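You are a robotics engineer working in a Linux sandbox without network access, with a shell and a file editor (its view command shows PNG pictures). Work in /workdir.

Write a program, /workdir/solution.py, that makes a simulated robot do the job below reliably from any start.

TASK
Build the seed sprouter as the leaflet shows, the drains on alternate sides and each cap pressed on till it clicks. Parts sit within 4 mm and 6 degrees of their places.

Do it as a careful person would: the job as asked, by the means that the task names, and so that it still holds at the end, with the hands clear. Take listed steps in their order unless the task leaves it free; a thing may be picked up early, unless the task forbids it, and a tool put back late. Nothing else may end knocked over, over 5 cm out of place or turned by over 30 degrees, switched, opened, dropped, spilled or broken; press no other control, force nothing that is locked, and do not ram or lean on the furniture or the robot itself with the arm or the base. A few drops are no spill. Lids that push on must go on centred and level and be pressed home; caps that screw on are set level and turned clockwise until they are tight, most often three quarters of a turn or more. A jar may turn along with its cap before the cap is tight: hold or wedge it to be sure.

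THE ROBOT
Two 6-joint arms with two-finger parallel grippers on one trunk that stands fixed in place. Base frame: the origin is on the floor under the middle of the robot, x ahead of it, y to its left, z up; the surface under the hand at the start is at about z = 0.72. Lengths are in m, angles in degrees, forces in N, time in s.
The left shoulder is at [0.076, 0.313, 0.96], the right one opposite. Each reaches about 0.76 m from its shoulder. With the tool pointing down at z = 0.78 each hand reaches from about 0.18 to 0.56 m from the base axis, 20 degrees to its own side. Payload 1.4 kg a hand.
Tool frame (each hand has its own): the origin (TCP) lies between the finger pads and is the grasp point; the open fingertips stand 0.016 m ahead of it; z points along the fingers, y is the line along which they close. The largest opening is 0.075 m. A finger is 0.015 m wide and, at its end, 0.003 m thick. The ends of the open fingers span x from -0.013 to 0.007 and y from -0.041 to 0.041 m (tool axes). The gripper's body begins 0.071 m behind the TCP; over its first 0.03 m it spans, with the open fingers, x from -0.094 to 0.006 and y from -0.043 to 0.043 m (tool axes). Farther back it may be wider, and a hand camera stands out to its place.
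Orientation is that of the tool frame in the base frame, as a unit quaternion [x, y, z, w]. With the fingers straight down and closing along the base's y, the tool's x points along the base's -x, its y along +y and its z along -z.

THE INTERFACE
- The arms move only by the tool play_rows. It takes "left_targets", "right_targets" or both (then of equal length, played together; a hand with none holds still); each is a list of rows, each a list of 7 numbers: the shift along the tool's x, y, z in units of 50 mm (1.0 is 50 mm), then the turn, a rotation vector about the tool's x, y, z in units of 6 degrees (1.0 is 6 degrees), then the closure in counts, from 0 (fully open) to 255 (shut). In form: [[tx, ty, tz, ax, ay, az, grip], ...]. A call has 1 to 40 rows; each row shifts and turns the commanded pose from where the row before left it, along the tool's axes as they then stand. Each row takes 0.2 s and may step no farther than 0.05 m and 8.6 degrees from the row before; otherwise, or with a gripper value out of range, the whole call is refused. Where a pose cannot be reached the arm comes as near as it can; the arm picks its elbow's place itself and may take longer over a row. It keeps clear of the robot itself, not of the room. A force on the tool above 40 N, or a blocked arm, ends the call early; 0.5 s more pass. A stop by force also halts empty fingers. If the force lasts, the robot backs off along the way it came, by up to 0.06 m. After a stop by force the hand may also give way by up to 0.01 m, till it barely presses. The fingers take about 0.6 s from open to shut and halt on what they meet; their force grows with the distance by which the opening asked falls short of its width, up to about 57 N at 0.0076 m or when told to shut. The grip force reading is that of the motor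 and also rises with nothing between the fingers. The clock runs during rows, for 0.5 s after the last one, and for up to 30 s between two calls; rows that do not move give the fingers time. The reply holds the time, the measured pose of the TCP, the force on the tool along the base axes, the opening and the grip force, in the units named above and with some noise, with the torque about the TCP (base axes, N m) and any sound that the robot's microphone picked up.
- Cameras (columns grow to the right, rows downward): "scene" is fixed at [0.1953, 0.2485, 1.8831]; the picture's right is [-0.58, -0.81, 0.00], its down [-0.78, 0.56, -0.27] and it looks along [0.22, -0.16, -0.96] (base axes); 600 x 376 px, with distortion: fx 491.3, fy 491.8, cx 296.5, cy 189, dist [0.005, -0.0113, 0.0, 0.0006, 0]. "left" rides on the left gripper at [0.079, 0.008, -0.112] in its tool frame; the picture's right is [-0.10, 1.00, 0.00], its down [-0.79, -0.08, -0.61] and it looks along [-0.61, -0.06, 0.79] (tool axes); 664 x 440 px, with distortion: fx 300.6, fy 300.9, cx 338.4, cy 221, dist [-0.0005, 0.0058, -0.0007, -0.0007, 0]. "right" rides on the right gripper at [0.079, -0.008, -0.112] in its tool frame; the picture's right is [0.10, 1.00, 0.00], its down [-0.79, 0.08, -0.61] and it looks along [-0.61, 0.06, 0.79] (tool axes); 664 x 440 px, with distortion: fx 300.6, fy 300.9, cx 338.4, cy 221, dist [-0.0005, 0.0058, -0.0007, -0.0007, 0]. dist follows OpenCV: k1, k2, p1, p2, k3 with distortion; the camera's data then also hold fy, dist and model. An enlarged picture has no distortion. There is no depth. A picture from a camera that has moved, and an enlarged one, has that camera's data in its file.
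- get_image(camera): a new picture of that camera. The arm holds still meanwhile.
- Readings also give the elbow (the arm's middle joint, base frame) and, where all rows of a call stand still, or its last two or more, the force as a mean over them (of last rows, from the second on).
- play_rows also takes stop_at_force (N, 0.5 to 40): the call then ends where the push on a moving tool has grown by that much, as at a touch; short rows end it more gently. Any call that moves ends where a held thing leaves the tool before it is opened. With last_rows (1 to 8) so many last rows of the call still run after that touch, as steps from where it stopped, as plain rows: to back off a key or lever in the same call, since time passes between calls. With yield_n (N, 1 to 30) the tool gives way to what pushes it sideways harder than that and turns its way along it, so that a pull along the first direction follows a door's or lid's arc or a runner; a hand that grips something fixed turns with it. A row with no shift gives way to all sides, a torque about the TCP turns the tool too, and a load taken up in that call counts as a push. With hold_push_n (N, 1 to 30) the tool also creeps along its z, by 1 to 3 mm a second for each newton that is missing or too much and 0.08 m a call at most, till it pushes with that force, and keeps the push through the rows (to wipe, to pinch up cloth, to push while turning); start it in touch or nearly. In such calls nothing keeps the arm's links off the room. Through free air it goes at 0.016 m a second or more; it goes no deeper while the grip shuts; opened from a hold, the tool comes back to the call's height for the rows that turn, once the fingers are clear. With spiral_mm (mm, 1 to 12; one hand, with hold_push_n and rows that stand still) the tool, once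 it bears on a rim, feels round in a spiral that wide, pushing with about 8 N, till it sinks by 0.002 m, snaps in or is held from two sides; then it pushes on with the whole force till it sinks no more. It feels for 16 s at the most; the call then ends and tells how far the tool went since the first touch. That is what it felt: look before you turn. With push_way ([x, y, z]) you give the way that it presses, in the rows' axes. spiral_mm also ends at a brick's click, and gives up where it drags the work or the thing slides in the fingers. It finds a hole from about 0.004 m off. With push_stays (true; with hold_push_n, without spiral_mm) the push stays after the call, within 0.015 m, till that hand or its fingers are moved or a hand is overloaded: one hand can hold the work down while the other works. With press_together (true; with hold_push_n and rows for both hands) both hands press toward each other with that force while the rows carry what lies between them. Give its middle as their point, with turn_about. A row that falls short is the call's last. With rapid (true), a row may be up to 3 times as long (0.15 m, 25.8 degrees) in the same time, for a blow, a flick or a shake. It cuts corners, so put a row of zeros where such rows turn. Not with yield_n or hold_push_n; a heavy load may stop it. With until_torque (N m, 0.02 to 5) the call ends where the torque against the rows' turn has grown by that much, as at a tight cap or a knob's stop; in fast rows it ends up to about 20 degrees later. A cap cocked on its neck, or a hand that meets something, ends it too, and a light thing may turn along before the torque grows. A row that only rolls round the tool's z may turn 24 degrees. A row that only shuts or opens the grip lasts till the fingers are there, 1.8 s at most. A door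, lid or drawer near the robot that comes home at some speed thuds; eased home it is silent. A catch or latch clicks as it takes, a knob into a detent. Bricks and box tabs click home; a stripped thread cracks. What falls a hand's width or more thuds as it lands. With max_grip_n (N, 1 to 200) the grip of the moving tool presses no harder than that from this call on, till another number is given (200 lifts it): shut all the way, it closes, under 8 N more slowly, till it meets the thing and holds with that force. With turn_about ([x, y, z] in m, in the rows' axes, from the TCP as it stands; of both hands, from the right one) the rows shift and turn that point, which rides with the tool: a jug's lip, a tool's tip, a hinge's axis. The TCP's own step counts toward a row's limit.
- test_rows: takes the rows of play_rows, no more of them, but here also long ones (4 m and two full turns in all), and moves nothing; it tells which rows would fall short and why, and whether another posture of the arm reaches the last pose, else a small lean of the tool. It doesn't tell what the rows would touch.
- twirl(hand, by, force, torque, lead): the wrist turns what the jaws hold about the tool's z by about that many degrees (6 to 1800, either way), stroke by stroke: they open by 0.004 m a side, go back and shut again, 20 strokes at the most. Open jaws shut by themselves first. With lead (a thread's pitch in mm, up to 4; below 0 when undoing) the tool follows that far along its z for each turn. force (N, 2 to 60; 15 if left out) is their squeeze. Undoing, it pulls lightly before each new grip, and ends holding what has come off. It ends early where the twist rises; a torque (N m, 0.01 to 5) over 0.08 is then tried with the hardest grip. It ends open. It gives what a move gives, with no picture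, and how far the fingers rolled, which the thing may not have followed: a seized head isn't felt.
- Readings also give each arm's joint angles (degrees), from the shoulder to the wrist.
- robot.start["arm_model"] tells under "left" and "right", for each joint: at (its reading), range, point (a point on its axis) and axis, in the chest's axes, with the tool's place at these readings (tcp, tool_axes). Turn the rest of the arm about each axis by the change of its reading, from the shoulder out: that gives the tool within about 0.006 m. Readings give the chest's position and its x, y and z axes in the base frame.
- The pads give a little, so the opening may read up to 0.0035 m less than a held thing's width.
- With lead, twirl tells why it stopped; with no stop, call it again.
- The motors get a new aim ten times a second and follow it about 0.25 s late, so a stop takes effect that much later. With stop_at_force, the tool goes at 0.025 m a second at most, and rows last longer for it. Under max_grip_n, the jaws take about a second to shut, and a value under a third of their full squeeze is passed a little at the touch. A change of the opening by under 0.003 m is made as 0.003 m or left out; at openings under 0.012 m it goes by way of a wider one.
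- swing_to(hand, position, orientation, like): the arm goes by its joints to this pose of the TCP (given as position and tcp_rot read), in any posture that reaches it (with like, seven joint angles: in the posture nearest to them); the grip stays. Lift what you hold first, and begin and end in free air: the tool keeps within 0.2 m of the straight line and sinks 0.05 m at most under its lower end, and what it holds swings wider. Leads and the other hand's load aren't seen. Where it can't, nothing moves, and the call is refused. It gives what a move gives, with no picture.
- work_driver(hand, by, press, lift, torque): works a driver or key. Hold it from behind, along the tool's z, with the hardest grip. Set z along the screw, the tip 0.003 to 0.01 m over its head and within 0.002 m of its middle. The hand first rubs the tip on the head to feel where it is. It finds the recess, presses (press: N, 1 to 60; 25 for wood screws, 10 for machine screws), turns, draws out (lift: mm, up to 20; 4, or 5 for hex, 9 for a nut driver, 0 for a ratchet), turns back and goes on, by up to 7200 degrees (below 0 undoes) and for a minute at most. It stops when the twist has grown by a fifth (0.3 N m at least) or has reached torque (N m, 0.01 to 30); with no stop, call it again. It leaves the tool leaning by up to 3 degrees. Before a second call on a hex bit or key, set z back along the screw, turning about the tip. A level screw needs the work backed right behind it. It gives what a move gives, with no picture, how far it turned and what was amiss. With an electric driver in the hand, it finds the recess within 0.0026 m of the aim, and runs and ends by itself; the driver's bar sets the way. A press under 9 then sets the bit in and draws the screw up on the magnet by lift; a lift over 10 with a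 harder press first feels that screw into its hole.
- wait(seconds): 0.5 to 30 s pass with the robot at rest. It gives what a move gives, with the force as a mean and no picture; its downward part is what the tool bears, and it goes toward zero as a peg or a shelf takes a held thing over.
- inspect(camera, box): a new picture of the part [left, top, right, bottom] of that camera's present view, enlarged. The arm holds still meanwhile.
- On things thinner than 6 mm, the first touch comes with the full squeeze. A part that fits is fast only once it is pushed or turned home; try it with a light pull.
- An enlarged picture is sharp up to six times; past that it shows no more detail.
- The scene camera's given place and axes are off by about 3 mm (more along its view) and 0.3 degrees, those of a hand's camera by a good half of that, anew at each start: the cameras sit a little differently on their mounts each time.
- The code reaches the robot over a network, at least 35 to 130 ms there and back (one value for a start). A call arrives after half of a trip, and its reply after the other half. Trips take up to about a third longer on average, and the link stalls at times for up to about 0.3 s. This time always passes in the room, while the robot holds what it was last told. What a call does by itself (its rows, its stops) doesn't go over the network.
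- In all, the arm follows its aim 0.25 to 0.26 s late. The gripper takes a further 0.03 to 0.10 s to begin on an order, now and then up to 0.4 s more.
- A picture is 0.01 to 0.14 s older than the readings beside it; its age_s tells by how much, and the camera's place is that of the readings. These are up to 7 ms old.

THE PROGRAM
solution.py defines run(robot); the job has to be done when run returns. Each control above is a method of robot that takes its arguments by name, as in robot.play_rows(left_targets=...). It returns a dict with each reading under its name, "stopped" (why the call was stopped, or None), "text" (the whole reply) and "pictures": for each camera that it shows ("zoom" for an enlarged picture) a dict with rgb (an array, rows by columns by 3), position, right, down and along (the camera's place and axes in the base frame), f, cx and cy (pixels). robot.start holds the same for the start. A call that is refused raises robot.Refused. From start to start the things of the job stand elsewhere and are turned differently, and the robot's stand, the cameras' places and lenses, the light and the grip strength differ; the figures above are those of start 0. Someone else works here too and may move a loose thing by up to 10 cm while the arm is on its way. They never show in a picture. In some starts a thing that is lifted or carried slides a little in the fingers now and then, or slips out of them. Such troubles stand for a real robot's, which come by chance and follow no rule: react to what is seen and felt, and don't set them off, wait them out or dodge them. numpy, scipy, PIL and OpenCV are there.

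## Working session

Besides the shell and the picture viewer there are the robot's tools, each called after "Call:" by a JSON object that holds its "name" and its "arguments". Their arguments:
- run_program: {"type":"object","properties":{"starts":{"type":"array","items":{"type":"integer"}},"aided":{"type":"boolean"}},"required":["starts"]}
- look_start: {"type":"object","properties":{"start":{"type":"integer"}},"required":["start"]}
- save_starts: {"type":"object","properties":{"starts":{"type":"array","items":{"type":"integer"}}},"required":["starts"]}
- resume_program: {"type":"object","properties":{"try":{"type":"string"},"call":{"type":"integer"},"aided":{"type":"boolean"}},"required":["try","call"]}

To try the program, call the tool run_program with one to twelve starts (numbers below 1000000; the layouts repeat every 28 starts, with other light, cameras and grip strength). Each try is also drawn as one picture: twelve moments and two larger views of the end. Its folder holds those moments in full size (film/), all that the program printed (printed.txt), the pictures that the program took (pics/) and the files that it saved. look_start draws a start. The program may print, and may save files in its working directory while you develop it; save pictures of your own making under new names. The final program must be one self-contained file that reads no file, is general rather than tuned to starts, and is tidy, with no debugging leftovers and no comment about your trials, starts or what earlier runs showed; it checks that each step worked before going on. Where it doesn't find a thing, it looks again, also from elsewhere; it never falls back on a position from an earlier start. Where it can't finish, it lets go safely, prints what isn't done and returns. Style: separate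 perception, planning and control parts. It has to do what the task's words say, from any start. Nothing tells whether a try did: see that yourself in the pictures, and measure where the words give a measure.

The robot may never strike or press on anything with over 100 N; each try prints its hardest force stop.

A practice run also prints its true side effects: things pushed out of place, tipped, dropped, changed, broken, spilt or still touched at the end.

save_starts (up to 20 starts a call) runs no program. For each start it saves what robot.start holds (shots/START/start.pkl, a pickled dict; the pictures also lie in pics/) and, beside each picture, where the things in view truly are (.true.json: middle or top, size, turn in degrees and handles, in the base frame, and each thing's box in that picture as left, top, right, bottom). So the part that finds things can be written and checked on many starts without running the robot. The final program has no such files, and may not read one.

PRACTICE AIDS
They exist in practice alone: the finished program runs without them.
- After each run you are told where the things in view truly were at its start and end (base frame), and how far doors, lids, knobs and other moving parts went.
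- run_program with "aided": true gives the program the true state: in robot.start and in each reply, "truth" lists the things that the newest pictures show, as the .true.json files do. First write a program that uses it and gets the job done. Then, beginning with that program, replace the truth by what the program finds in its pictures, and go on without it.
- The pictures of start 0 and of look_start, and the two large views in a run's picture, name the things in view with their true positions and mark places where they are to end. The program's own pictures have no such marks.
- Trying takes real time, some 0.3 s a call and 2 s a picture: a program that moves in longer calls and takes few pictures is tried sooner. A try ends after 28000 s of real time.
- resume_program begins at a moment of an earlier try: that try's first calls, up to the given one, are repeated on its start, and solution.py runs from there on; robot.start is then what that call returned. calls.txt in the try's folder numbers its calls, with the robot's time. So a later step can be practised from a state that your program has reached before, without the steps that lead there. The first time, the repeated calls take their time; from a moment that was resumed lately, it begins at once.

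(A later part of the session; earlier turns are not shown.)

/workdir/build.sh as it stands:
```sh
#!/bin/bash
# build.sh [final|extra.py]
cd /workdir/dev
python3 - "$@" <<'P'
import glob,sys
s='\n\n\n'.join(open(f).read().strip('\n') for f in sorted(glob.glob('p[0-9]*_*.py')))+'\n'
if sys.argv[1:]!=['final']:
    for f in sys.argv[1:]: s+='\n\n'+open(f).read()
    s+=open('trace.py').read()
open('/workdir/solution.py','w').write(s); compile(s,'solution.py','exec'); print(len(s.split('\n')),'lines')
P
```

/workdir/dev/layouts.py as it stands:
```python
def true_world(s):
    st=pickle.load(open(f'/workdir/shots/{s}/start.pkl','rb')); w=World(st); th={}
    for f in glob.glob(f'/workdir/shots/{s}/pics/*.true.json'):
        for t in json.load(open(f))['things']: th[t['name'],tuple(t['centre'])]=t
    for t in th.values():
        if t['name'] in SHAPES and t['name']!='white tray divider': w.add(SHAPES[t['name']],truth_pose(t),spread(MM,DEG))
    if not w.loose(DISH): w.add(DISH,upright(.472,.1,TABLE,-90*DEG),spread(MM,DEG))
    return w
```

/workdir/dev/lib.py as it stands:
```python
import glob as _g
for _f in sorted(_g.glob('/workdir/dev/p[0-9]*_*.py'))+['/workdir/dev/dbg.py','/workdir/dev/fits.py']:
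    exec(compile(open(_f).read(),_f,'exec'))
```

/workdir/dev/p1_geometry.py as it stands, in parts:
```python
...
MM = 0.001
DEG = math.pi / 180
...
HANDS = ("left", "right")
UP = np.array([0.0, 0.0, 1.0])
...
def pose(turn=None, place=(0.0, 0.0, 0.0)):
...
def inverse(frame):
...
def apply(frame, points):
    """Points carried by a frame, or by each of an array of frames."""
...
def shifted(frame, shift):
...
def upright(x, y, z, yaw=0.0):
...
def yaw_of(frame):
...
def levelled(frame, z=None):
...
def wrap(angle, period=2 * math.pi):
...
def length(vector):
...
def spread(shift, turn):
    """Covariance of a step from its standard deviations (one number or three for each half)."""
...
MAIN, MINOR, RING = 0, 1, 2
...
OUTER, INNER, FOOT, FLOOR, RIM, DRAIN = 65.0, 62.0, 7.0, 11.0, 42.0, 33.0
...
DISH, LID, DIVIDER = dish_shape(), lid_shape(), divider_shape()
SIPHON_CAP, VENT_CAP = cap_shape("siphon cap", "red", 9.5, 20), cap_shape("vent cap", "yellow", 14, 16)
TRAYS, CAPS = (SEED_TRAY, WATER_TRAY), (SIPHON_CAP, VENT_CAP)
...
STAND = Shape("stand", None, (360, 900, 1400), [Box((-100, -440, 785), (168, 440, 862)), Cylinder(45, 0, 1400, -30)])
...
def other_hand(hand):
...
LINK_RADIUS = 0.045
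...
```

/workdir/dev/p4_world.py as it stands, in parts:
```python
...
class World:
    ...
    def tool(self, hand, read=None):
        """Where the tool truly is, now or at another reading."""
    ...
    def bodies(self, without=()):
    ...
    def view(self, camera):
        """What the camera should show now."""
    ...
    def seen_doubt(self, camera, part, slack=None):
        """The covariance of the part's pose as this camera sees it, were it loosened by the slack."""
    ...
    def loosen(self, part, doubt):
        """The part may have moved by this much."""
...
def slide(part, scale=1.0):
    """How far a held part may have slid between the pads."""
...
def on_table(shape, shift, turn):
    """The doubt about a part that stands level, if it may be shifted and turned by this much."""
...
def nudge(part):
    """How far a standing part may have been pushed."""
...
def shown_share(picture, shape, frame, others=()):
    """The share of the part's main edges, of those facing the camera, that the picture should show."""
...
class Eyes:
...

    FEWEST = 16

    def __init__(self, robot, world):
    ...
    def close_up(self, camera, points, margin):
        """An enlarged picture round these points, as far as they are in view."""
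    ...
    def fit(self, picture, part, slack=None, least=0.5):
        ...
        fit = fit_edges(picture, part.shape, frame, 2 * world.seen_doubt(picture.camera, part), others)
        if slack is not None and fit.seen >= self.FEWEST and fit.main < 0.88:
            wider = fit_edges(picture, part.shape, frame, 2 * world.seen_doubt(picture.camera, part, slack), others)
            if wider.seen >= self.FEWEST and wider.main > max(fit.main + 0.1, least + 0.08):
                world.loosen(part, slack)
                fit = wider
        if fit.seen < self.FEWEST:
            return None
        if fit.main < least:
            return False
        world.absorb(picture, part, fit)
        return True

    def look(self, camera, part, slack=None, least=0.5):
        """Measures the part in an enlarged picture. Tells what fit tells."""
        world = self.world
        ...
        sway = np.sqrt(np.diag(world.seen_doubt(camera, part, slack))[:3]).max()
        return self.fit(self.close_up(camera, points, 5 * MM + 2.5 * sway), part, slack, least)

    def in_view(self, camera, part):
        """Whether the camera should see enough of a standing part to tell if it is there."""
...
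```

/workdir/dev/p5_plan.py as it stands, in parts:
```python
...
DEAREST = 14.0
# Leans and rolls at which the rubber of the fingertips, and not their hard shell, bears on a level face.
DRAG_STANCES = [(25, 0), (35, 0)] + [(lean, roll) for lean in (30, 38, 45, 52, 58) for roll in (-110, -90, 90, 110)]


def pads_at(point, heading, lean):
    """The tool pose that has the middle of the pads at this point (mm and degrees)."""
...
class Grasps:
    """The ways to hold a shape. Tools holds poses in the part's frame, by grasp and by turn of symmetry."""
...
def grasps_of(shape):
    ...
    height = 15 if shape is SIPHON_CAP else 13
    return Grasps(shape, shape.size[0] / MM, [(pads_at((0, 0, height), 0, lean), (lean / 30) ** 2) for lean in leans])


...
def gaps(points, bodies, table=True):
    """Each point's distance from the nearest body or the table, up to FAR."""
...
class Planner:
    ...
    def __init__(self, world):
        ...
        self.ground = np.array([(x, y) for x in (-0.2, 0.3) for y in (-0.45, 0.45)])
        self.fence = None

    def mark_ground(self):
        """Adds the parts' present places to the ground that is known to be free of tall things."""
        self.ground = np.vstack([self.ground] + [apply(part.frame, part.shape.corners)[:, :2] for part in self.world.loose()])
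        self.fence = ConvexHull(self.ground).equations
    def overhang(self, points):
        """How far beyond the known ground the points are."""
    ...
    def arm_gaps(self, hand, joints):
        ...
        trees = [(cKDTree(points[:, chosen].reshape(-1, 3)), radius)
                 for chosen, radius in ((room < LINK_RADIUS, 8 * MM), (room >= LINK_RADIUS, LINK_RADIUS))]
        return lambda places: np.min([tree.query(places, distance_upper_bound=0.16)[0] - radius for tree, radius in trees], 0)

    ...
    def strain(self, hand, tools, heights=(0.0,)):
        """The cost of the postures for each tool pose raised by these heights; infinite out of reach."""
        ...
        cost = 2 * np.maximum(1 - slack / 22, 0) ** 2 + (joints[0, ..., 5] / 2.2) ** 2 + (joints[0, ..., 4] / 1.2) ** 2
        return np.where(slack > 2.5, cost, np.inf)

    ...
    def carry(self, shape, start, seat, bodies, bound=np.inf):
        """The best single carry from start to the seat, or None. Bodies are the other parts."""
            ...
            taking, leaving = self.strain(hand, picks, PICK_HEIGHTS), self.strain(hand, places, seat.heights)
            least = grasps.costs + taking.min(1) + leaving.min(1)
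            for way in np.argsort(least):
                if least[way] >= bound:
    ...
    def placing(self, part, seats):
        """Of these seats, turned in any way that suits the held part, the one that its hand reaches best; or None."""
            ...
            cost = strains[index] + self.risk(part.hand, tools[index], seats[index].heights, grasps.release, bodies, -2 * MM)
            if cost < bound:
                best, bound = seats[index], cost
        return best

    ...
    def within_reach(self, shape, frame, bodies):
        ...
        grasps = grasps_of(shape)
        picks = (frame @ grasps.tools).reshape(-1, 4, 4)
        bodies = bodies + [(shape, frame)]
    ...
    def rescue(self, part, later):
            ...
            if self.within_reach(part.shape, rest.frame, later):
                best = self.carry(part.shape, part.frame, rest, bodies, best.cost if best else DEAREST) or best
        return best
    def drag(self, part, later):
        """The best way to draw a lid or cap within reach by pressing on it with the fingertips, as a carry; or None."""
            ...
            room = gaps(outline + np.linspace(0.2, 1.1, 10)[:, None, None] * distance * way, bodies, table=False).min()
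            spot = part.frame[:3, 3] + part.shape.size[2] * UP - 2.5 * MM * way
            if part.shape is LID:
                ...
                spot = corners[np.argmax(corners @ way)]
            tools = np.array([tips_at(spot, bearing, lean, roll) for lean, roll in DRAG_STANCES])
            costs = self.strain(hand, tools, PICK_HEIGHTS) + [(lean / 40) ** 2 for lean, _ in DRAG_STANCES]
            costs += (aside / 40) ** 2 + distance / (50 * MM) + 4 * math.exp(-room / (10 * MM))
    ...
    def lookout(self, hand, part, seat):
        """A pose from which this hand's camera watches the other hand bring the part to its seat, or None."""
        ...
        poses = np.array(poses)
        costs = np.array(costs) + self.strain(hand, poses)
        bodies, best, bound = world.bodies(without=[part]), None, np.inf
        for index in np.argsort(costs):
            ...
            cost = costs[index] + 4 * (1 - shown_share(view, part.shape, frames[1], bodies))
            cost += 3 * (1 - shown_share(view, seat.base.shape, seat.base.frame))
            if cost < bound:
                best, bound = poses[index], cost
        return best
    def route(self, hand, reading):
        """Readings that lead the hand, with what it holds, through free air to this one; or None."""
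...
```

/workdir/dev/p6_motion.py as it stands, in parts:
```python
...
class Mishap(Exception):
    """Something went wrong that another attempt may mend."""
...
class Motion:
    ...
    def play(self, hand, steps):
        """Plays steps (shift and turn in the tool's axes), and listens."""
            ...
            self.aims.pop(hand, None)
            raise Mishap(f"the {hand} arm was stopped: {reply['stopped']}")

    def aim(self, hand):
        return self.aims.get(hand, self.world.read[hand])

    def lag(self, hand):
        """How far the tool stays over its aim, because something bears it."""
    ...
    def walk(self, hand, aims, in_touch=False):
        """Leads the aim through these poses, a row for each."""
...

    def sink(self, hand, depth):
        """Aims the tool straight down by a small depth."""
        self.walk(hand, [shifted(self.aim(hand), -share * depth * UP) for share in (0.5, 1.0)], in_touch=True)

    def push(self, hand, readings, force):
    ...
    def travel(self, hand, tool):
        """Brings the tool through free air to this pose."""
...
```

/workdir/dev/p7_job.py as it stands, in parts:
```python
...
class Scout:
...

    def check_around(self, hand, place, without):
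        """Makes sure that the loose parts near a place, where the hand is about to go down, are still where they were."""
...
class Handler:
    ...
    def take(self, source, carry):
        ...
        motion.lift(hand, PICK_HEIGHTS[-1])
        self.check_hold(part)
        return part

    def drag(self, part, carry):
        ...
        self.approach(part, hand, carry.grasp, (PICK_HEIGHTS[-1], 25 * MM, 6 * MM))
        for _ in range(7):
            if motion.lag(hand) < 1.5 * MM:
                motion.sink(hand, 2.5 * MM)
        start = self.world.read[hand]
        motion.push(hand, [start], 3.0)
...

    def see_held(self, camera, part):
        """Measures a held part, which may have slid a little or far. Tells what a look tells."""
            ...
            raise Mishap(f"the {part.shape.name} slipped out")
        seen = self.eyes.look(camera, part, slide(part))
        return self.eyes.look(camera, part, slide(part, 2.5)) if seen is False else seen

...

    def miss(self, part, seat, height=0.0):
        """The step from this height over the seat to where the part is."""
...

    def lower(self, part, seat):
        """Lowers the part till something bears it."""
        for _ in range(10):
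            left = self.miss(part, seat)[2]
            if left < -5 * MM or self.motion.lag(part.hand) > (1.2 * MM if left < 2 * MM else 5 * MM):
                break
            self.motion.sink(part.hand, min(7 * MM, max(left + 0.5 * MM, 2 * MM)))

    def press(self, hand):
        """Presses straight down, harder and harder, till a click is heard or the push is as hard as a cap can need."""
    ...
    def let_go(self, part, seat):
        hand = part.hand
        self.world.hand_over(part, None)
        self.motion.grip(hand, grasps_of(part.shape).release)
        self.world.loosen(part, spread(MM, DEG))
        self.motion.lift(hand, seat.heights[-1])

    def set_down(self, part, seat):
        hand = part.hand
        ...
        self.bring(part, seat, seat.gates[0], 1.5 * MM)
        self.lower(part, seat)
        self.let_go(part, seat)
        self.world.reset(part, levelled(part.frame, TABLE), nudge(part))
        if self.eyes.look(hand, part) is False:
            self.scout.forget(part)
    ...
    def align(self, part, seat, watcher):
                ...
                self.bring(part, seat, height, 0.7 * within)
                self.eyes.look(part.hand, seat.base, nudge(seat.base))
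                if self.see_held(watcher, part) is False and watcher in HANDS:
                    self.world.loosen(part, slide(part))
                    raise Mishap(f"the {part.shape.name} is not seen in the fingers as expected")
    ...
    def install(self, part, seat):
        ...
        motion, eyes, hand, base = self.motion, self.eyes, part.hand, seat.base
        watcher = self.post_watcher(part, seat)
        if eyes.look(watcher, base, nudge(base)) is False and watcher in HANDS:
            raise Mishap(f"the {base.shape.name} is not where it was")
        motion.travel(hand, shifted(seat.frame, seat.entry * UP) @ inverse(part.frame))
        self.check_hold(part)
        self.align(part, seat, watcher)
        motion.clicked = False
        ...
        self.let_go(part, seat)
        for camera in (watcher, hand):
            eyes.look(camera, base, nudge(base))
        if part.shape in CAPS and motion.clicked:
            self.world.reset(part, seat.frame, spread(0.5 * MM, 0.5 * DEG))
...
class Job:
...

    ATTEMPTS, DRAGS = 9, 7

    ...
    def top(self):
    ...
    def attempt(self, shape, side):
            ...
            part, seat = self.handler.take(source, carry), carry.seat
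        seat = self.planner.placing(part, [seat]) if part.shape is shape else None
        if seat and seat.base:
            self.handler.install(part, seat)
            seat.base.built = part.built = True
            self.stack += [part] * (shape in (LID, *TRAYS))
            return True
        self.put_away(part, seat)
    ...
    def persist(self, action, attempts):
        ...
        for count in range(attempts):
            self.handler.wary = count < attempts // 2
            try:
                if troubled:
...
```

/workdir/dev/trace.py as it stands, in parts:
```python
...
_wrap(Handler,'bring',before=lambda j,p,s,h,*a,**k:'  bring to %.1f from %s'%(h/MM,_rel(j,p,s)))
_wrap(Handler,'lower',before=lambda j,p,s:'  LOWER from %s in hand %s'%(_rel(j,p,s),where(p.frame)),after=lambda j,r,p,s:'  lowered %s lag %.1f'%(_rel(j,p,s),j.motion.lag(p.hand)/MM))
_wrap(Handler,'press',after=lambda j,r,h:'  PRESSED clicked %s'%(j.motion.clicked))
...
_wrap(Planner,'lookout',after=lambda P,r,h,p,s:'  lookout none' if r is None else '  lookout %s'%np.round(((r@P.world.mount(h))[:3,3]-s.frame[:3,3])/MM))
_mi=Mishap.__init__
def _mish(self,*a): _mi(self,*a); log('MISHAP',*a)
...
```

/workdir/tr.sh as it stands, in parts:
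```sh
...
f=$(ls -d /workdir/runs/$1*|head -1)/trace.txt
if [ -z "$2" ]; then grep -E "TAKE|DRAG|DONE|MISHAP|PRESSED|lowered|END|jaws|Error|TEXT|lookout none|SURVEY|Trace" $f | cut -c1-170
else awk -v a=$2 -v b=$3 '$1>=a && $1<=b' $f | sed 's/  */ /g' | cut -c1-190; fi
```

```bash
cd /workdir/dev; python3 - <<'E'
from sub import *
# perception
sub('p4_world.py',[
('    FEWEST = 16\n','    FEWEST, FEWEST_TO_MOVE = 16, 36\n'),
('''        if slack is not None and fit.seen >= self.FEWEST and fit.main < 0.88:
''','''        fewest = self.FEWEST if part.shape in CAPS else self.FEWEST_TO_MOVE
        if slack is not None and fit.seen >= fewest and fit.main < 0.88:
'''),
('if wider.seen >= self.FEWEST and','if wider.seen >= fewest and'),
('''        if fit.seen < self.FEWEST:
            return None
        if fit.main < least:
            return False
''','''        if fit.seen < (self.FEWEST if fit.main >= least else fewest):
            return None
        if fit.main < least:
            return False
'''),
('''    def look(self, camera, part, slack=None, least=0.5):
        """Measures the part in an enlarged picture. Tells what fit tells."""''','''    def look(self, camera, part, slack=None, least=0.5, base=None):
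        """Measures the part in an enlarged picture, and with it the base under it. Tells what fit tells of the part."""'''),
('''        return self.fit(self.close_up(camera, points, 5 * MM + 2.5 * sway), part, slack, least)
''','''        if base:
            points = np.vstack([points, apply(base.frame, base.shape.corners)])
        picture = self.close_up(camera, points, 5 * MM + 2.5 * sway)
        if base:
            self.fit(picture, base, nudge(base))
        return self.fit(picture, part, slack, least)
''')])
# planning
sub('p5_plan.py',[
('''DRAG_STANCES = [(25, 0), (35, 0)] + [(lean, roll) for lean in (30, 38, 45, 52, 58) for roll in (-110, -90, 90, 110)]
''','''DRAG_STANCES = {shape: [(lean, roll) for lean in leans for roll in (-110, -90, 90, 110)]
                for shape, leans in ((LID, (30, 38, 45, 52)), (SIPHON_CAP, (54, 58)), (VENT_CAP, (54, 58)))}
# Grasps that cost this much hold by the very tips, and serve only to bring a part nearer.
FRAIL = 5.0
'''),
('for lean, roll in DRAG_STANCES])','for lean, roll in DRAG_STANCES[part.shape]])'),
('for lean, _ in DRAG_STANCES]','for lean, _ in DRAG_STANCES[part.shape]]'),
('- 2.5 * MM * way','- 4 * MM * way'),
('''    return Grasps(shape, shape.size[0] / MM, [(pads_at((0, 0, height), 0, lean), (lean / 30) ** 2) for lean in leans])
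''','''    ways = [(pads_at((0, 0, height), 0, lean), (lean / 30) ** 2) for lean in leans]
    ways += [(pads_at((-short, 0, height + 1), 0, lean), FRAIL + short / 3) for short in (2.5, 5) for lean in (53, 55, 56.5)]
    return Grasps(shape, shape.size[0] / MM, ways)
'''),
('''            least = grasps.costs + taking.min(1) + leaving.min(1)
''','''            least = np.where(bool(seat.base) & (grasps.costs >= FRAIL), np.inf, grasps.costs + taking.min(1) + leaving.min(1))
'''),
('picks = (frame @ grasps.tools).reshape(-1, 4, 4)','picks = (frame @ grasps.tools[grasps.costs < FRAIL]).reshape(-1, 4, 4)'),
('np.where(slack > 2.5, cost, np.inf)','np.where(slack > 2, cost, np.inf)'),
('''self.carry(part.shape, part.frame, rest, bodies, best.cost if best else DEAREST) or best''','''self.carry(part.shape, part.frame, rest, bodies, best.cost if best else DEAREST + FRAIL) or best'''),
('''        self.fence = None

''','''        self.fence = None
        self.setbacks = 0
        self.dice = np.random.default_rng(0)

'''),
('''        costs = np.array(costs) + self.strain(hand, poses)
''','''        costs = np.array(costs) + self.strain(hand, poses) + self.dice.uniform(0, min(self.setbacks, 3), len(costs))
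'''),
('''            if (apart(points) - room).min() < 35 * MM or (self.overhang(points) + room).max() > 30 * MM \\
                    or (gaps(points, bodies + [(STAND, pose())]) - room).min() < 35 * MM:
                continue
''','''            between = (apart(points) - 1.4 * room).min()
            if between < 35 * MM or (self.overhang(points) + room).max() > 30 * MM \\
                    or (gaps(points, bodies + [(STAND, pose())]) - room).min() < 35 * MM:
                continue
'''),
('''            cost += 3 * (1 - shown_share(view, seat.base.shape, seat.base.frame))
''','''            cost += 3 * (1 - shown_share(view, seat.base.shape, seat.base.frame))
            cost += (1 + 2 * self.setbacks) * max(1 - between / (75 * MM), 0)
'''),
('(room >= LINK_RADIUS, LINK_RADIUS))]','(room >= LINK_RADIUS, 1.4 * LINK_RADIUS))]'),
('distance_upper_bound=0.16','distance_upper_bound=0.22'),
])
sub('p6_motion.py',[
('''            raise Mishap(f"the {hand} arm was stopped: {reply['stopped']}")
''','''            raise Mishap(f"the {hand} arm was stopped: {reply['stopped']}")
        if "would meet the other arm" in reply["text"]:
            raise Mishap("the arms are in each other's way")
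'''),
('''    def sink(self, hand, depth):
        """Aims the tool straight down by a small depth."""
        self.walk(hand, [shifted(self.aim(hand), -share * depth * UP) for share in (0.5, 1.0)], in_touch=True)
''','''    def sink(self, hand, depth, aside=np.zeros(3)):
        """Aims the tool down by a small depth, after a small shift aside."""
        self.walk(hand, [shifted(self.aim(hand), aside - share * depth * UP) for share in (0.5, 1.0)], in_touch=True)
''')])
sub('p7_job.py',[
('''        for _ in range(7):
            if motion.lag(hand) < 1.5 * MM:
                motion.sink(hand, 2.5 * MM)
''','''        motion.sink(hand, (self.world.tool(hand) - part.frame @ carry.grasp)[2, 3] + 3.5 * MM)
'''),
('''    def see_held(self, camera, part):''','''    def see_held(self, camera, part, base=None):'''),
('''        seen = self.eyes.look(camera, part, slide(part))
''','''        seen = self.eyes.look(camera, part, slide(part), base=base)
'''),
('''    def lower(self, part, seat):
        """Lowers the part till something bears it."""
        for _ in range(10):
            left = self.miss(part, seat)[2]
            if left < -5 * MM or self.motion.lag(part.hand) > (1.2 * MM if left < 2 * MM else 5 * MM):
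                break
            self.motion.sink(part.hand, min(7 * MM, max(left + 0.5 * MM, 2 * MM)))
''','''    def lower(self, part, seat, aside=np.zeros(3)):
        """Lowers the part till something bears it. Once inside its seat, it is shifted aside within its play."""
        for _ in range(10):
            left = self.miss(part, seat)[2]
            if left < -5 * MM or self.motion.lag(part.hand) > (1.2 * MM if left < 2 * MM else 5 * MM):
                break
            inside = left < 5.5 * MM
            self.motion.sink(part.hand, min(7 * MM, max(left + 0.5 * MM, 2 * MM)), aside * inside)
            aside = aside * (not inside)

    def plumb(self, watcher, base):
        """The shift within the next layer's play that keeps the stack's top over the dish."""
        dish = next(part for part in self.world.parts if part.shape is DISH)
        if dish is not base and watcher in HANDS:
            self.world.loosen(dish, on_table(DISH, MM, 0.5 * DEG))
            self.eyes.look(watcher, dish, nudge(dish))
        return np.clip(1.5 * (dish.frame - base.frame)[:3, 3], -2 * MM, 2 * MM) * (1, 1, 0)

    def watch(self, part, seat, watcher):
        """Measures the held part against its base."""
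        covers = part.shape in (LID, *TRAYS)
        if not covers or watcher not in HANDS:
            self.eyes.look(part.hand, seat.base, nudge(seat.base))
        return self.see_held(watcher, part, None if part.shape in CAPS else seat.base)
'''),
('''                self.eyes.look(part.hand, seat.base, nudge(seat.base))
                if self.see_held(watcher, part) is False and watcher in HANDS:
''','''                if self.watch(part, seat, watcher) is False and watcher in HANDS:
'''),
('''            raise Mishap(f"the {base.shape.name} is not where it was")
        motion.travel(hand, shifted(seat.frame, seat.entry * UP) @ inverse(part.frame))
''','''            self.scout.find_stack(watcher, base)
        aside = self.plumb(watcher, base) if part.shape in (LID, *TRAYS) else np.zeros(3)
        motion.travel(hand, shifted(seat.frame, seat.entry * UP) @ inverse(part.frame))
'''),
('''        self.lower(part, seat)
        eyes.look(hand, base, nudge(base))
        self.see_held(watcher, part)
''','''        self.lower(part, seat, aside)
        self.watch(part, seat, watcher)
'''),
('''        for camera in (watcher, hand):
            eyes.look(camera, base, nudge(base))
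''','''        eyes.look(watcher, base, nudge(base))
'''),
('''    def check_around(''','''    def find_stack(self, camera, top):
        """Looks for the stack, which is not where it was, and ends the attempt."""
        if not any(self.eyes.follow(eye, top) for eye in (camera, "scene", other_hand(camera))) and not top.built and top.shape is DISH:
            self.forget(top)
        raise Mishap(f"the {top.shape.name} is not where it was")

    def check_around('''),
('''            self.handler.wary = count < attempts // 2
''','''            self.handler.wary, self.planner.setbacks = count < attempts // 2, count
'''),
('''        seat = self.planner.placing(part, [seat]) if part.shape is shape else None
''','''        elif self.planner.setbacks % 4 == 3 and part.shape is not DIVIDER:
            seat = None
        seat = seat and part.shape is shape and self.planner.placing(part, [seat])
'''),
('ATTEMPTS, DRAGS = 9, 7','ATTEMPTS, DRAGS = 14, 7'),
('''            seat.base.built = part.built = True
            self.stack += [part] * (shape in (LID, *TRAYS))
''','''            seat.base.built = part.built = True
            self.stack += [part] * (shape in (LID, *TRAYS))
'''),
])
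sub('p4_world.py',[('''    def in_view(self, camera, part):''','''    def follow(self, camera, top):
        """Seeks the stack's top part round its last place, and moves all built parts with it. Tells whether it was found."""
        world, picture = self.world, self.picture(camera)
        stack = [part for part in world.parts if part.built or part is top]
        height = FLOOR * MM if top.shape is LID else top.shape.size[2]
        for _, frame in TopView(picture, top.frame[2, 3] + height).rectangles(64 * MM, 64 * MM, 8):
            turn = wrap(yaw_of(frame) - yaw_of(top.frame), 90 * DEG)
            guess = upright(*frame[:2, 3], top.frame[2, 3], yaw_of(top.frame) + turn)
            fit = fit_edges(picture, top.shape, guess, spread(5 * MM, (DEG, DEG, 3 * DEG)), world.bodies(without=stack))
            if length((guess - top.frame)[:3, 3]) < 0.14 and fit.seen >= 60 and fit.main > 0.75 and fit.minor > 0.45:
                change = levelled(fit.frame, 0.0) @ inverse(levelled(top.frame, 0.0))
                for part in stack:
                    part.frame = change @ part.frame
                    world.loosen(part, nudge(part))
                return True
        return False

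    def in_view(self, camera, part):''')])
sub('trace.py',[("_wrap(Handler,'lower',before=lambda j,p,s:","_wrap(Handler,'lower',before=lambda j,p,s,*a:"),("after=lambda j,r,p,s:'  lowered","after=lambda j,r,p,s,*a:'  lowered"),
("_mi=Mishap","""_wrap(Handler,'plumb',after=lambda j,r,w,b:'  PLUMB %s'%np.round(r[:2]/MM,1))
_wrap(Job,'run',after=lambda j,r:'END stack '+' '.join('%s(%.1f,%.1f)'%(p.shape.name[:4],*((p.frame-[q for q in j.world.parts if q.shape is DISH][0].frame)[:2,3]/MM)) for p in j.stack))
_mi=Mishap""")])
E
cat t4.py; sed -i 's/TAKE|DRAG|/TAKE|DRAG|PLUMB|/' ../tr.sh
```

```text
from lib import *
exec(open('layouts.py').read())
def put(w,h,T): w.read[h]=T
REST={h:viewpoint(h,*PARKED) for h in HANDS}
for s in map(int,sys.argv[1:]):
    t0=time.time()
    w=true_world(s); P=Planner(w); P.mark_ground(); top=w.loose(DISH)[0]; top.built=True
    for h in HANDS: put(w,h,REST[h]); w.opening[h]=0.0
    out=[]; later=[(TOWER,top.frame)]
    for sh,side in LEAFLET:
        for p in w.loose():
            if p.shape.colour!='wood' and not P.within_reach(p.shape,p.frame,later):
                c=P.rescue(p,later); tag='rescue'
                if not c and p.shape is LID: c=P.drag(p,later); tag='drag'
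                out.append('[%s %s %s]'%(tag,p.shape.name,c and '%s%.1f/%d'%(c.hand[0],c.cost,round(math.acos(-c.grasp[2,2])/DEG))))
                if c: p.frame=c.seat.frame
        seat=seat_on(top,sh,side); src,c=P.fetch(sh,seat); tag=''
        if not c: out.append('FAIL '+sh.name); continue
        p=src.part
        if src.rest: p.shape=src.rest; p=w.add(sh,src.frame,spread(MM,DEG))
        if c.seat.base is None:
            p.frame=c.seat.frame; c2=P.carry(sh,p.frame,seat,w.bodies([p])); tag='R%.1f/%d:'%(c.cost,round(math.acos(-c.grasp[2,2])/DEG)); c=c2
        h=c.hand; o=other_hand(h); lean=math.acos(-c.grasp[2,2])/DEG
        w.opening[h]=grasps_of(sh).approach
        T=shifted(p.frame@c.grasp,0.07*UP); r1=P.route(h,T); put(w,h,T)
        p.hand=h; p.frame=inverse(c.grasp); w.opening[h]=grasps_of(sh).width
        L=P.lookout(o,p,c.seat); r2=0
        if L is not None: r2=P.route(o,L); put(w,o,L)
        T=shifted(c.seat.frame@c.grasp,c.seat.entry*UP); r3=P.route(h,T); put(w,h,shifted(c.seat.frame@c.grasp,c.seat.heights[-1]*UP))
        p.hand=None; p.frame=c.seat.frame; p.built=True
        r4=P.route(o,REST[o]); put(w,o,REST[o]); w.opening[h]=0; r5=P.route(h,REST[h]); put(w,h,REST[h])
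        if sh in (LID,*TRAYS): top=p
        out.append('%s%s%s%.1f/%d'%(tag,sh.name[:2],h[0].upper(),c.cost,round(lean))+(' NOLOOK' if L is None else '')+''.join(' NOROUTE%d'%i for i,r in enumerate((r1,r2,r3,r4,r5)) if r is None))
    print(s,' '.join(out),'%.0fs'%(time.time()-t0),flush=True)
```

```bash
cd /workdir/dev; python3 - <<'E'
from sub import *
between('p4_world.py','    def look(self, camera, part','    def follow(','''    def look(self, camera, part, slack=None, least=0.5):
        """Measures the part in an enlarged picture. Tells what fit tells."""
        world = self.world
        points, _, kinds = visible_edges(world.view(camera), part.shape, world.frame(part), world.bodies(without=[part]))
        if (kinds == MAIN).sum() < self.FEWEST:
            return None
        sway = np.sqrt(np.diag(world.seen_doubt(camera, part, slack))[:3]).max()
        return self.fit(self.close_up(camera, points, 5 * MM + 2.5 * sway), part, slack, least)

    def compare(self, camera, part, base):
        """Measures a held part and the base under it in one picture. Tells what fit tells of each."""
        corners = np.vstack([apply(self.world.frame(each), each.shape.corners) for each in (part, base)])
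        picture = self.close_up(camera, corners, 8 * MM)
        there = self.fit(picture, base, nudge(base))
        return self.fit(picture, part, slide(part)), there

''')
between('p7_job.py','    def see_held(','    def miss(','''    def see_held(self, camera, part):
        """Measures a held part, which may have slid a little or far. Tells what a look tells."""
        self.feel_held(part)
        seen = self.eyes.look(camera, part, slide(part))
        return self.eyes.look(camera, part, slide(part, 2.5)) if seen is False else seen

    def feel_held(self, part):
        if not self.holds(part.hand, part.shape):
            raise Mishap(f"the {part.shape.name} slipped out")

''')
between('p7_job.py','    def watch(','    def press(','''    def watch(self, part, base, watcher):
        """Measures the held part against its base, and makes sure that both are as expected."""
        self.feel_held(part)
        seen = there = None
        if part.shape not in (LID, *TRAYS) or watcher not in HANDS:
            there = self.eyes.look(part.hand, base, nudge(base))
        if part.shape not in CAPS:
            seen, there = self.eyes.compare(watcher, part, base)
        if there is False:
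            self.check_base(base, watcher)
        if not seen and self.see_held(watcher, part) is False and watcher in HANDS:
            self.world.loosen(part, slide(part))
            raise Mishap(f"the {part.shape.name} is not seen in the fingers as expected")

    def check_base(self, base, watcher):
        if self.eyes.look(watcher, base, nudge(base)) is False and watcher in HANDS:
            self.scout.find_stack(watcher, base)
            raise Mishap(f"the {base.shape.name} is not where it was")

''')
between('p7_job.py','    def find_stack(','    def check_around(','''    def find_stack(self, camera, top):
        """Looks for the stack, which is not where it was."""
        if not any(self.eyes.follow(eye, top) for eye in (camera, "scene", other_hand(camera))) and not top.built:
            self.forget(top)

''')
sub('p7_job.py',[('''        self.check_hold(part)
        return part''','''        self.see_held(hand, part)
        return part'''),('self.check_hold(part)','self.see_held(hand, part)'),
('''                if self.watch(part, seat, watcher) is False and watcher in HANDS:
                    self.world.loosen(part, slide(part))
                    raise Mishap(f"the {part.shape.name} is not seen in the fingers as expected")
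''','''                self.watch(part, seat.base, watcher)
'''),
('''        if eyes.look(watcher, base, nudge(base)) is False and watcher in HANDS:
            self.scout.find_stack(watcher, base)
        aside''','''        self.check_base(base, watcher)
        aside'''),
('self.watch(part, seat, watcher)','self.watch(part, base, watcher)')])
sub('t4.py',[("if not c and p.shape is LID:","if not c and p.shape in (LID,*CAPS):")])
E
grep -n "check_hold" p*.py; (python3 t4.py 0 1 2 3 4 5 > /tmp/o1 2>&1 &) ; python3 t4.py 6 8 10 11 12 13 2>&1 | cut -c1-260; sleep 20; cut -c1-260 /tmp/o1
```

```text
6 seL1.0/0 diR1.2/10 siL2.2/20 seL1.3/10 diR1.5/20 siL3.7/20 seL1.4/10 diR4.1/20 siL4.5/45 R5.2/0:waR1.4/10 siL5.0/38 liR3.1/30 veL3.0/20 47s
8 seL1.0/0 diR1.2/10 siL1.9/10 seL1.4/10 diR1.2/10 siL3.0/30 seL1.5/10 diR1.5/20 siL3.9/38 waR2.0/20 siL8.6/55 liR2.9/30 veL3.0/20 27s
10 seL1.1/10 diR1.1/0 siR1.6/0 seL2.0/10 diR1.1/10 siR2.3/0 seL2.7/36 diR1.9/20 siL3.4/38 waR2.4/30 siL5.0/45 liR2.9/30 veL3.5/30 35s
11 seL1.0/0 diR1.5/20 siL2.2/20 seL1.3/0 diR1.5/20 siL2.2/0 seL3.4/0 diR1.9/20 siL3.6/38 waR1.7/20 siL4.4/38 liR3.0/30 veL2.9/20 29s
12 seL1.0/0 diR2.5/38 siL2.8/30 seL1.3/20 diR2.8/38 siL3.6/38 seL1.5/20 diR3.1/45 siL3.7/38 R4.9/0:waL1.3/10 siL4.9/49 liR3.5/45 veL2.9/20 40s
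13 [rescue seed tray l3.7/43] seL1.8/10 diR2.5/38 siL2.5/20 seL1.6/20 diR2.6/38 siL2.2/20 seL5.2/0 diR3.6/45 siL4.0/38 waL5.0/47 NOLOOK siL4.7/38 liR3.6/45 veL3.9/30 36s
0 seL1.3/0 diR1.5/20 siL1.7/0 seL1.2/10 diR1.5/20 siL1.6/0 seL2.3/30 diR1.9/20 siL2.2/20 R5.1/0:waL1.4/20 NOLOOK siL4.2/30 liR3.0/30 veL2.8/20 36s
1 seL1.0/0 diR1.5/20 siL2.0/0 seL1.2/10 diR1.5/20 siL2.4/20 seL1.1/10 diR3.0/20 siL2.8/30 R5.1/0:waL1.1/10 siL4.9/45 liR3.6/45 veL2.8/20 38s
2 seL1.1/0 diR1.2/10 siL1.9/10 seL1.5/10 diR1.4/20 siL1.7/10 seL1.7/20 diR2.4/20 siL2.2/20 waR2.4/36 siL3.4/30 liR2.4/20 veL4.9/38 29s
3 seL1.8/10 diL2.6/38 NOLOOK siL1.7/10 seL2.5/30 diL3.0/45 NOLOOK siL1.7/10 R6.7/43:seL1.2/20 diR3.4/45 siL2.8/30 R4.9/0:waL1.3/10 siL4.3/0 liR3.5/45 veL3.5/30 49s
4 seL1.2/10 diR1.2/10 siL2.2/20 seL1.2/10 diR1.3/10 siL2.3/20 seL2.3/40 diR3.7/10 siL3.8/38 waR2.6/10 siL4.2/38 liR2.9/30 veL4.2/30 39s
5 [drag lid r2.7/45] seL1.0/0 diR2.5/38 siL1.7/10 seL1.1/10 diR2.8/38 siL1.7/10 seL1.5/20 diR3.1/45 siL4.1/45 R4.9/0:waL1.3/10 siL5.2/49 liR4.2/55 veL3.6/30 35s
```

```bash
cd /workdir/dev; python3 - <<'E'
from sub import *
sub('p5_plan.py',[('if between < 35 * MM or','if between < 18 * MM or'),('(1 + 2 * self.setbacks) * max(1 - between / (75 * MM), 0)','(3 + 3 * self.setbacks) * max(1 - between / (70 * MM), 0) ** 2')])
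E
(python3 t4.py 0 3 > /tmp/o1 2>&1 &) ; python3 t4.py 13 5 2>&1 | cut -c1-260; sleep 15; cut -c1-260 /tmp/o1; cd ..; ./build.sh
```

```text
13 [rescue seed tray l3.7/43] seL1.8/10 diR2.5/38 siL2.5/20 seL1.6/20 diR2.6/38 siL2.2/20 seL5.2/0 diR3.6/45 siL4.0/38 waL5.0/47 NOROUTE2 siL4.7/38 liR3.6/45 veL3.9/30 38s
5 [drag lid r2.7/45] seL1.0/0 diR2.5/38 siL1.7/10 seL1.1/10 diR2.8/38 siL1.7/10 seL1.5/20 diR3.1/45 siL4.1/45 R4.9/0:waL1.3/10 siL5.2/49 liR4.2/55 veL3.6/30 37s
0 seL1.3/0 diR1.5/20 siL1.7/0 seL1.2/10 diR1.5/20 siL1.6/0 seL2.3/30 diR1.9/20 siL2.2/20 R5.1/0:waL1.4/20 siL4.2/30 liR3.0/30 veL2.8/20 39s
3 seL1.8/10 diL2.6/38 NOLOOK siL1.7/10 seL2.5/30 diL3.0/45 siL1.7/10 R6.7/43:seL1.2/20 diR3.4/45 siL2.8/30 R4.9/0:waL1.3/10 siL4.3/0 liR3.5/45 veL3.5/30 49s
2155 lines
```

```bash
cd /workdir/dev; python3 - <<'E'
from sub import *
sub('p5_plan.py',[('''            if cost < bound:
                best, bound = poses[index], cost
''','''            if cost < bound and self.route(hand, world.reading_for(hand, poses[index])) is not None:
                best, bound = poses[index], cost
''')])
sub('p7_job.py',[('''        watcher = self.post_watcher(part, seat)
        self.check_base(base, watcher)
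''','''        self.carry_over(part, seat)
        watcher = self.post_watcher(part, seat)
        self.check_base(base, watcher)
'''),
('''        motion.travel(hand, shifted(seat.frame, seat.entry * UP) @ inverse(part.frame))
        self.see_held(hand, part)
        self.align(''','''        self.align('''),
('''        hand = part.hand
        self.scout.park(other_hand(hand))
        self.motion.travel(hand, shifted(seat.frame, seat.entry * UP) @ inverse(part.frame))
        self.see_held(hand, part)
        if self.wary:''','''        hand = part.hand
        self.carry_over(part, seat)
        if self.wary:'''),
('''    def set_down(self''','''    def carry_over(self, part, seat):
        """Carries the held part to where its way down to the seat begins."""
        self.scout.park(other_hand(part.hand))
        self.motion.travel(part.hand, shifted(seat.frame, seat.entry * UP) @ inverse(part.frame))
        self.see_held(part.hand, part)

    def set_down(self''')])
sub('t4.py',[('''        L=P.lookout(o,p,c.seat); r2=0
        if L is not None: r2=P.route(o,L); put(w,o,L)
        T=shifted(c.seat.frame@c.grasp,c.seat.entry*UP); r3=P.route(h,T); put(w,h,''','''        T=shifted(c.seat.frame@c.grasp,c.seat.entry*UP); r3=P.route(h,T); put(w,h,T)
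        L=P.lookout(o,p,c.seat); r2=0
        if L is not None: r2=P.route(o,L); put(w,o,L)
        put(w,h,''')])
E
(python3 t4.py 0 3 12 > /tmp/o1 2>&1 &) ; python3 t4.py 13 5 8 2>&1 | cut -c1-260; sleep 25; cut -c1-260 /tmp/o1; cd ..; ./build.sh
```

```text
13 [rescue seed tray l3.7/43] seL1.8/10 diR2.5/38 siL2.5/20 seL1.6/20 diR2.6/38 siL2.2/20 seL5.2/0 diR3.6/45 siL4.0/38 waL5.0/47 siL4.7/38 liR3.6/45 veL3.9/30 38s
5 [drag lid r2.7/45] seL1.0/0 diR2.5/38 siL1.7/10 seL1.1/10 diR2.8/38 siL1.7/10 seL1.5/20 diR3.1/45 siL4.1/45 R4.9/0:waL1.3/10 siL5.2/49 liR4.2/55 veL3.6/30 40s
8 seL1.0/0 diR1.2/10 siL1.9/10 seL1.4/10 diR1.2/10 siL3.0/30 seL1.5/10 diR1.5/20 siL3.9/38 waR2.0/20 siL8.6/55 liR2.9/30 veL3.0/20 34s
0 seL1.3/0 diR1.5/20 siL1.7/0 seL1.2/10 diR1.5/20 siL1.6/0 seL2.3/30 diR1.9/20 siL2.2/20 R5.1/0:waL1.4/20 siL4.2/30 liR3.0/30 veL2.8/20 40s
3 seL1.8/10 diL2.6/38 siL1.7/10 seL2.5/30 diL3.0/45 siL1.7/10 R6.7/43:seL1.2/20 diR3.4/45 siL2.8/30 R4.9/0:waL1.3/10 siL4.3/0 liR3.5/45 veL3.5/30 51s
12 seL1.0/0 diR2.5/38 siL2.8/30 seL1.3/20 diR2.8/38 siL3.6/38 seL1.5/20 diR3.1/45 siL3.7/38 R4.9/0:waL1.3/10 siL4.9/49 liR3.5/45 veL2.9/20 41s
2158 lines
```

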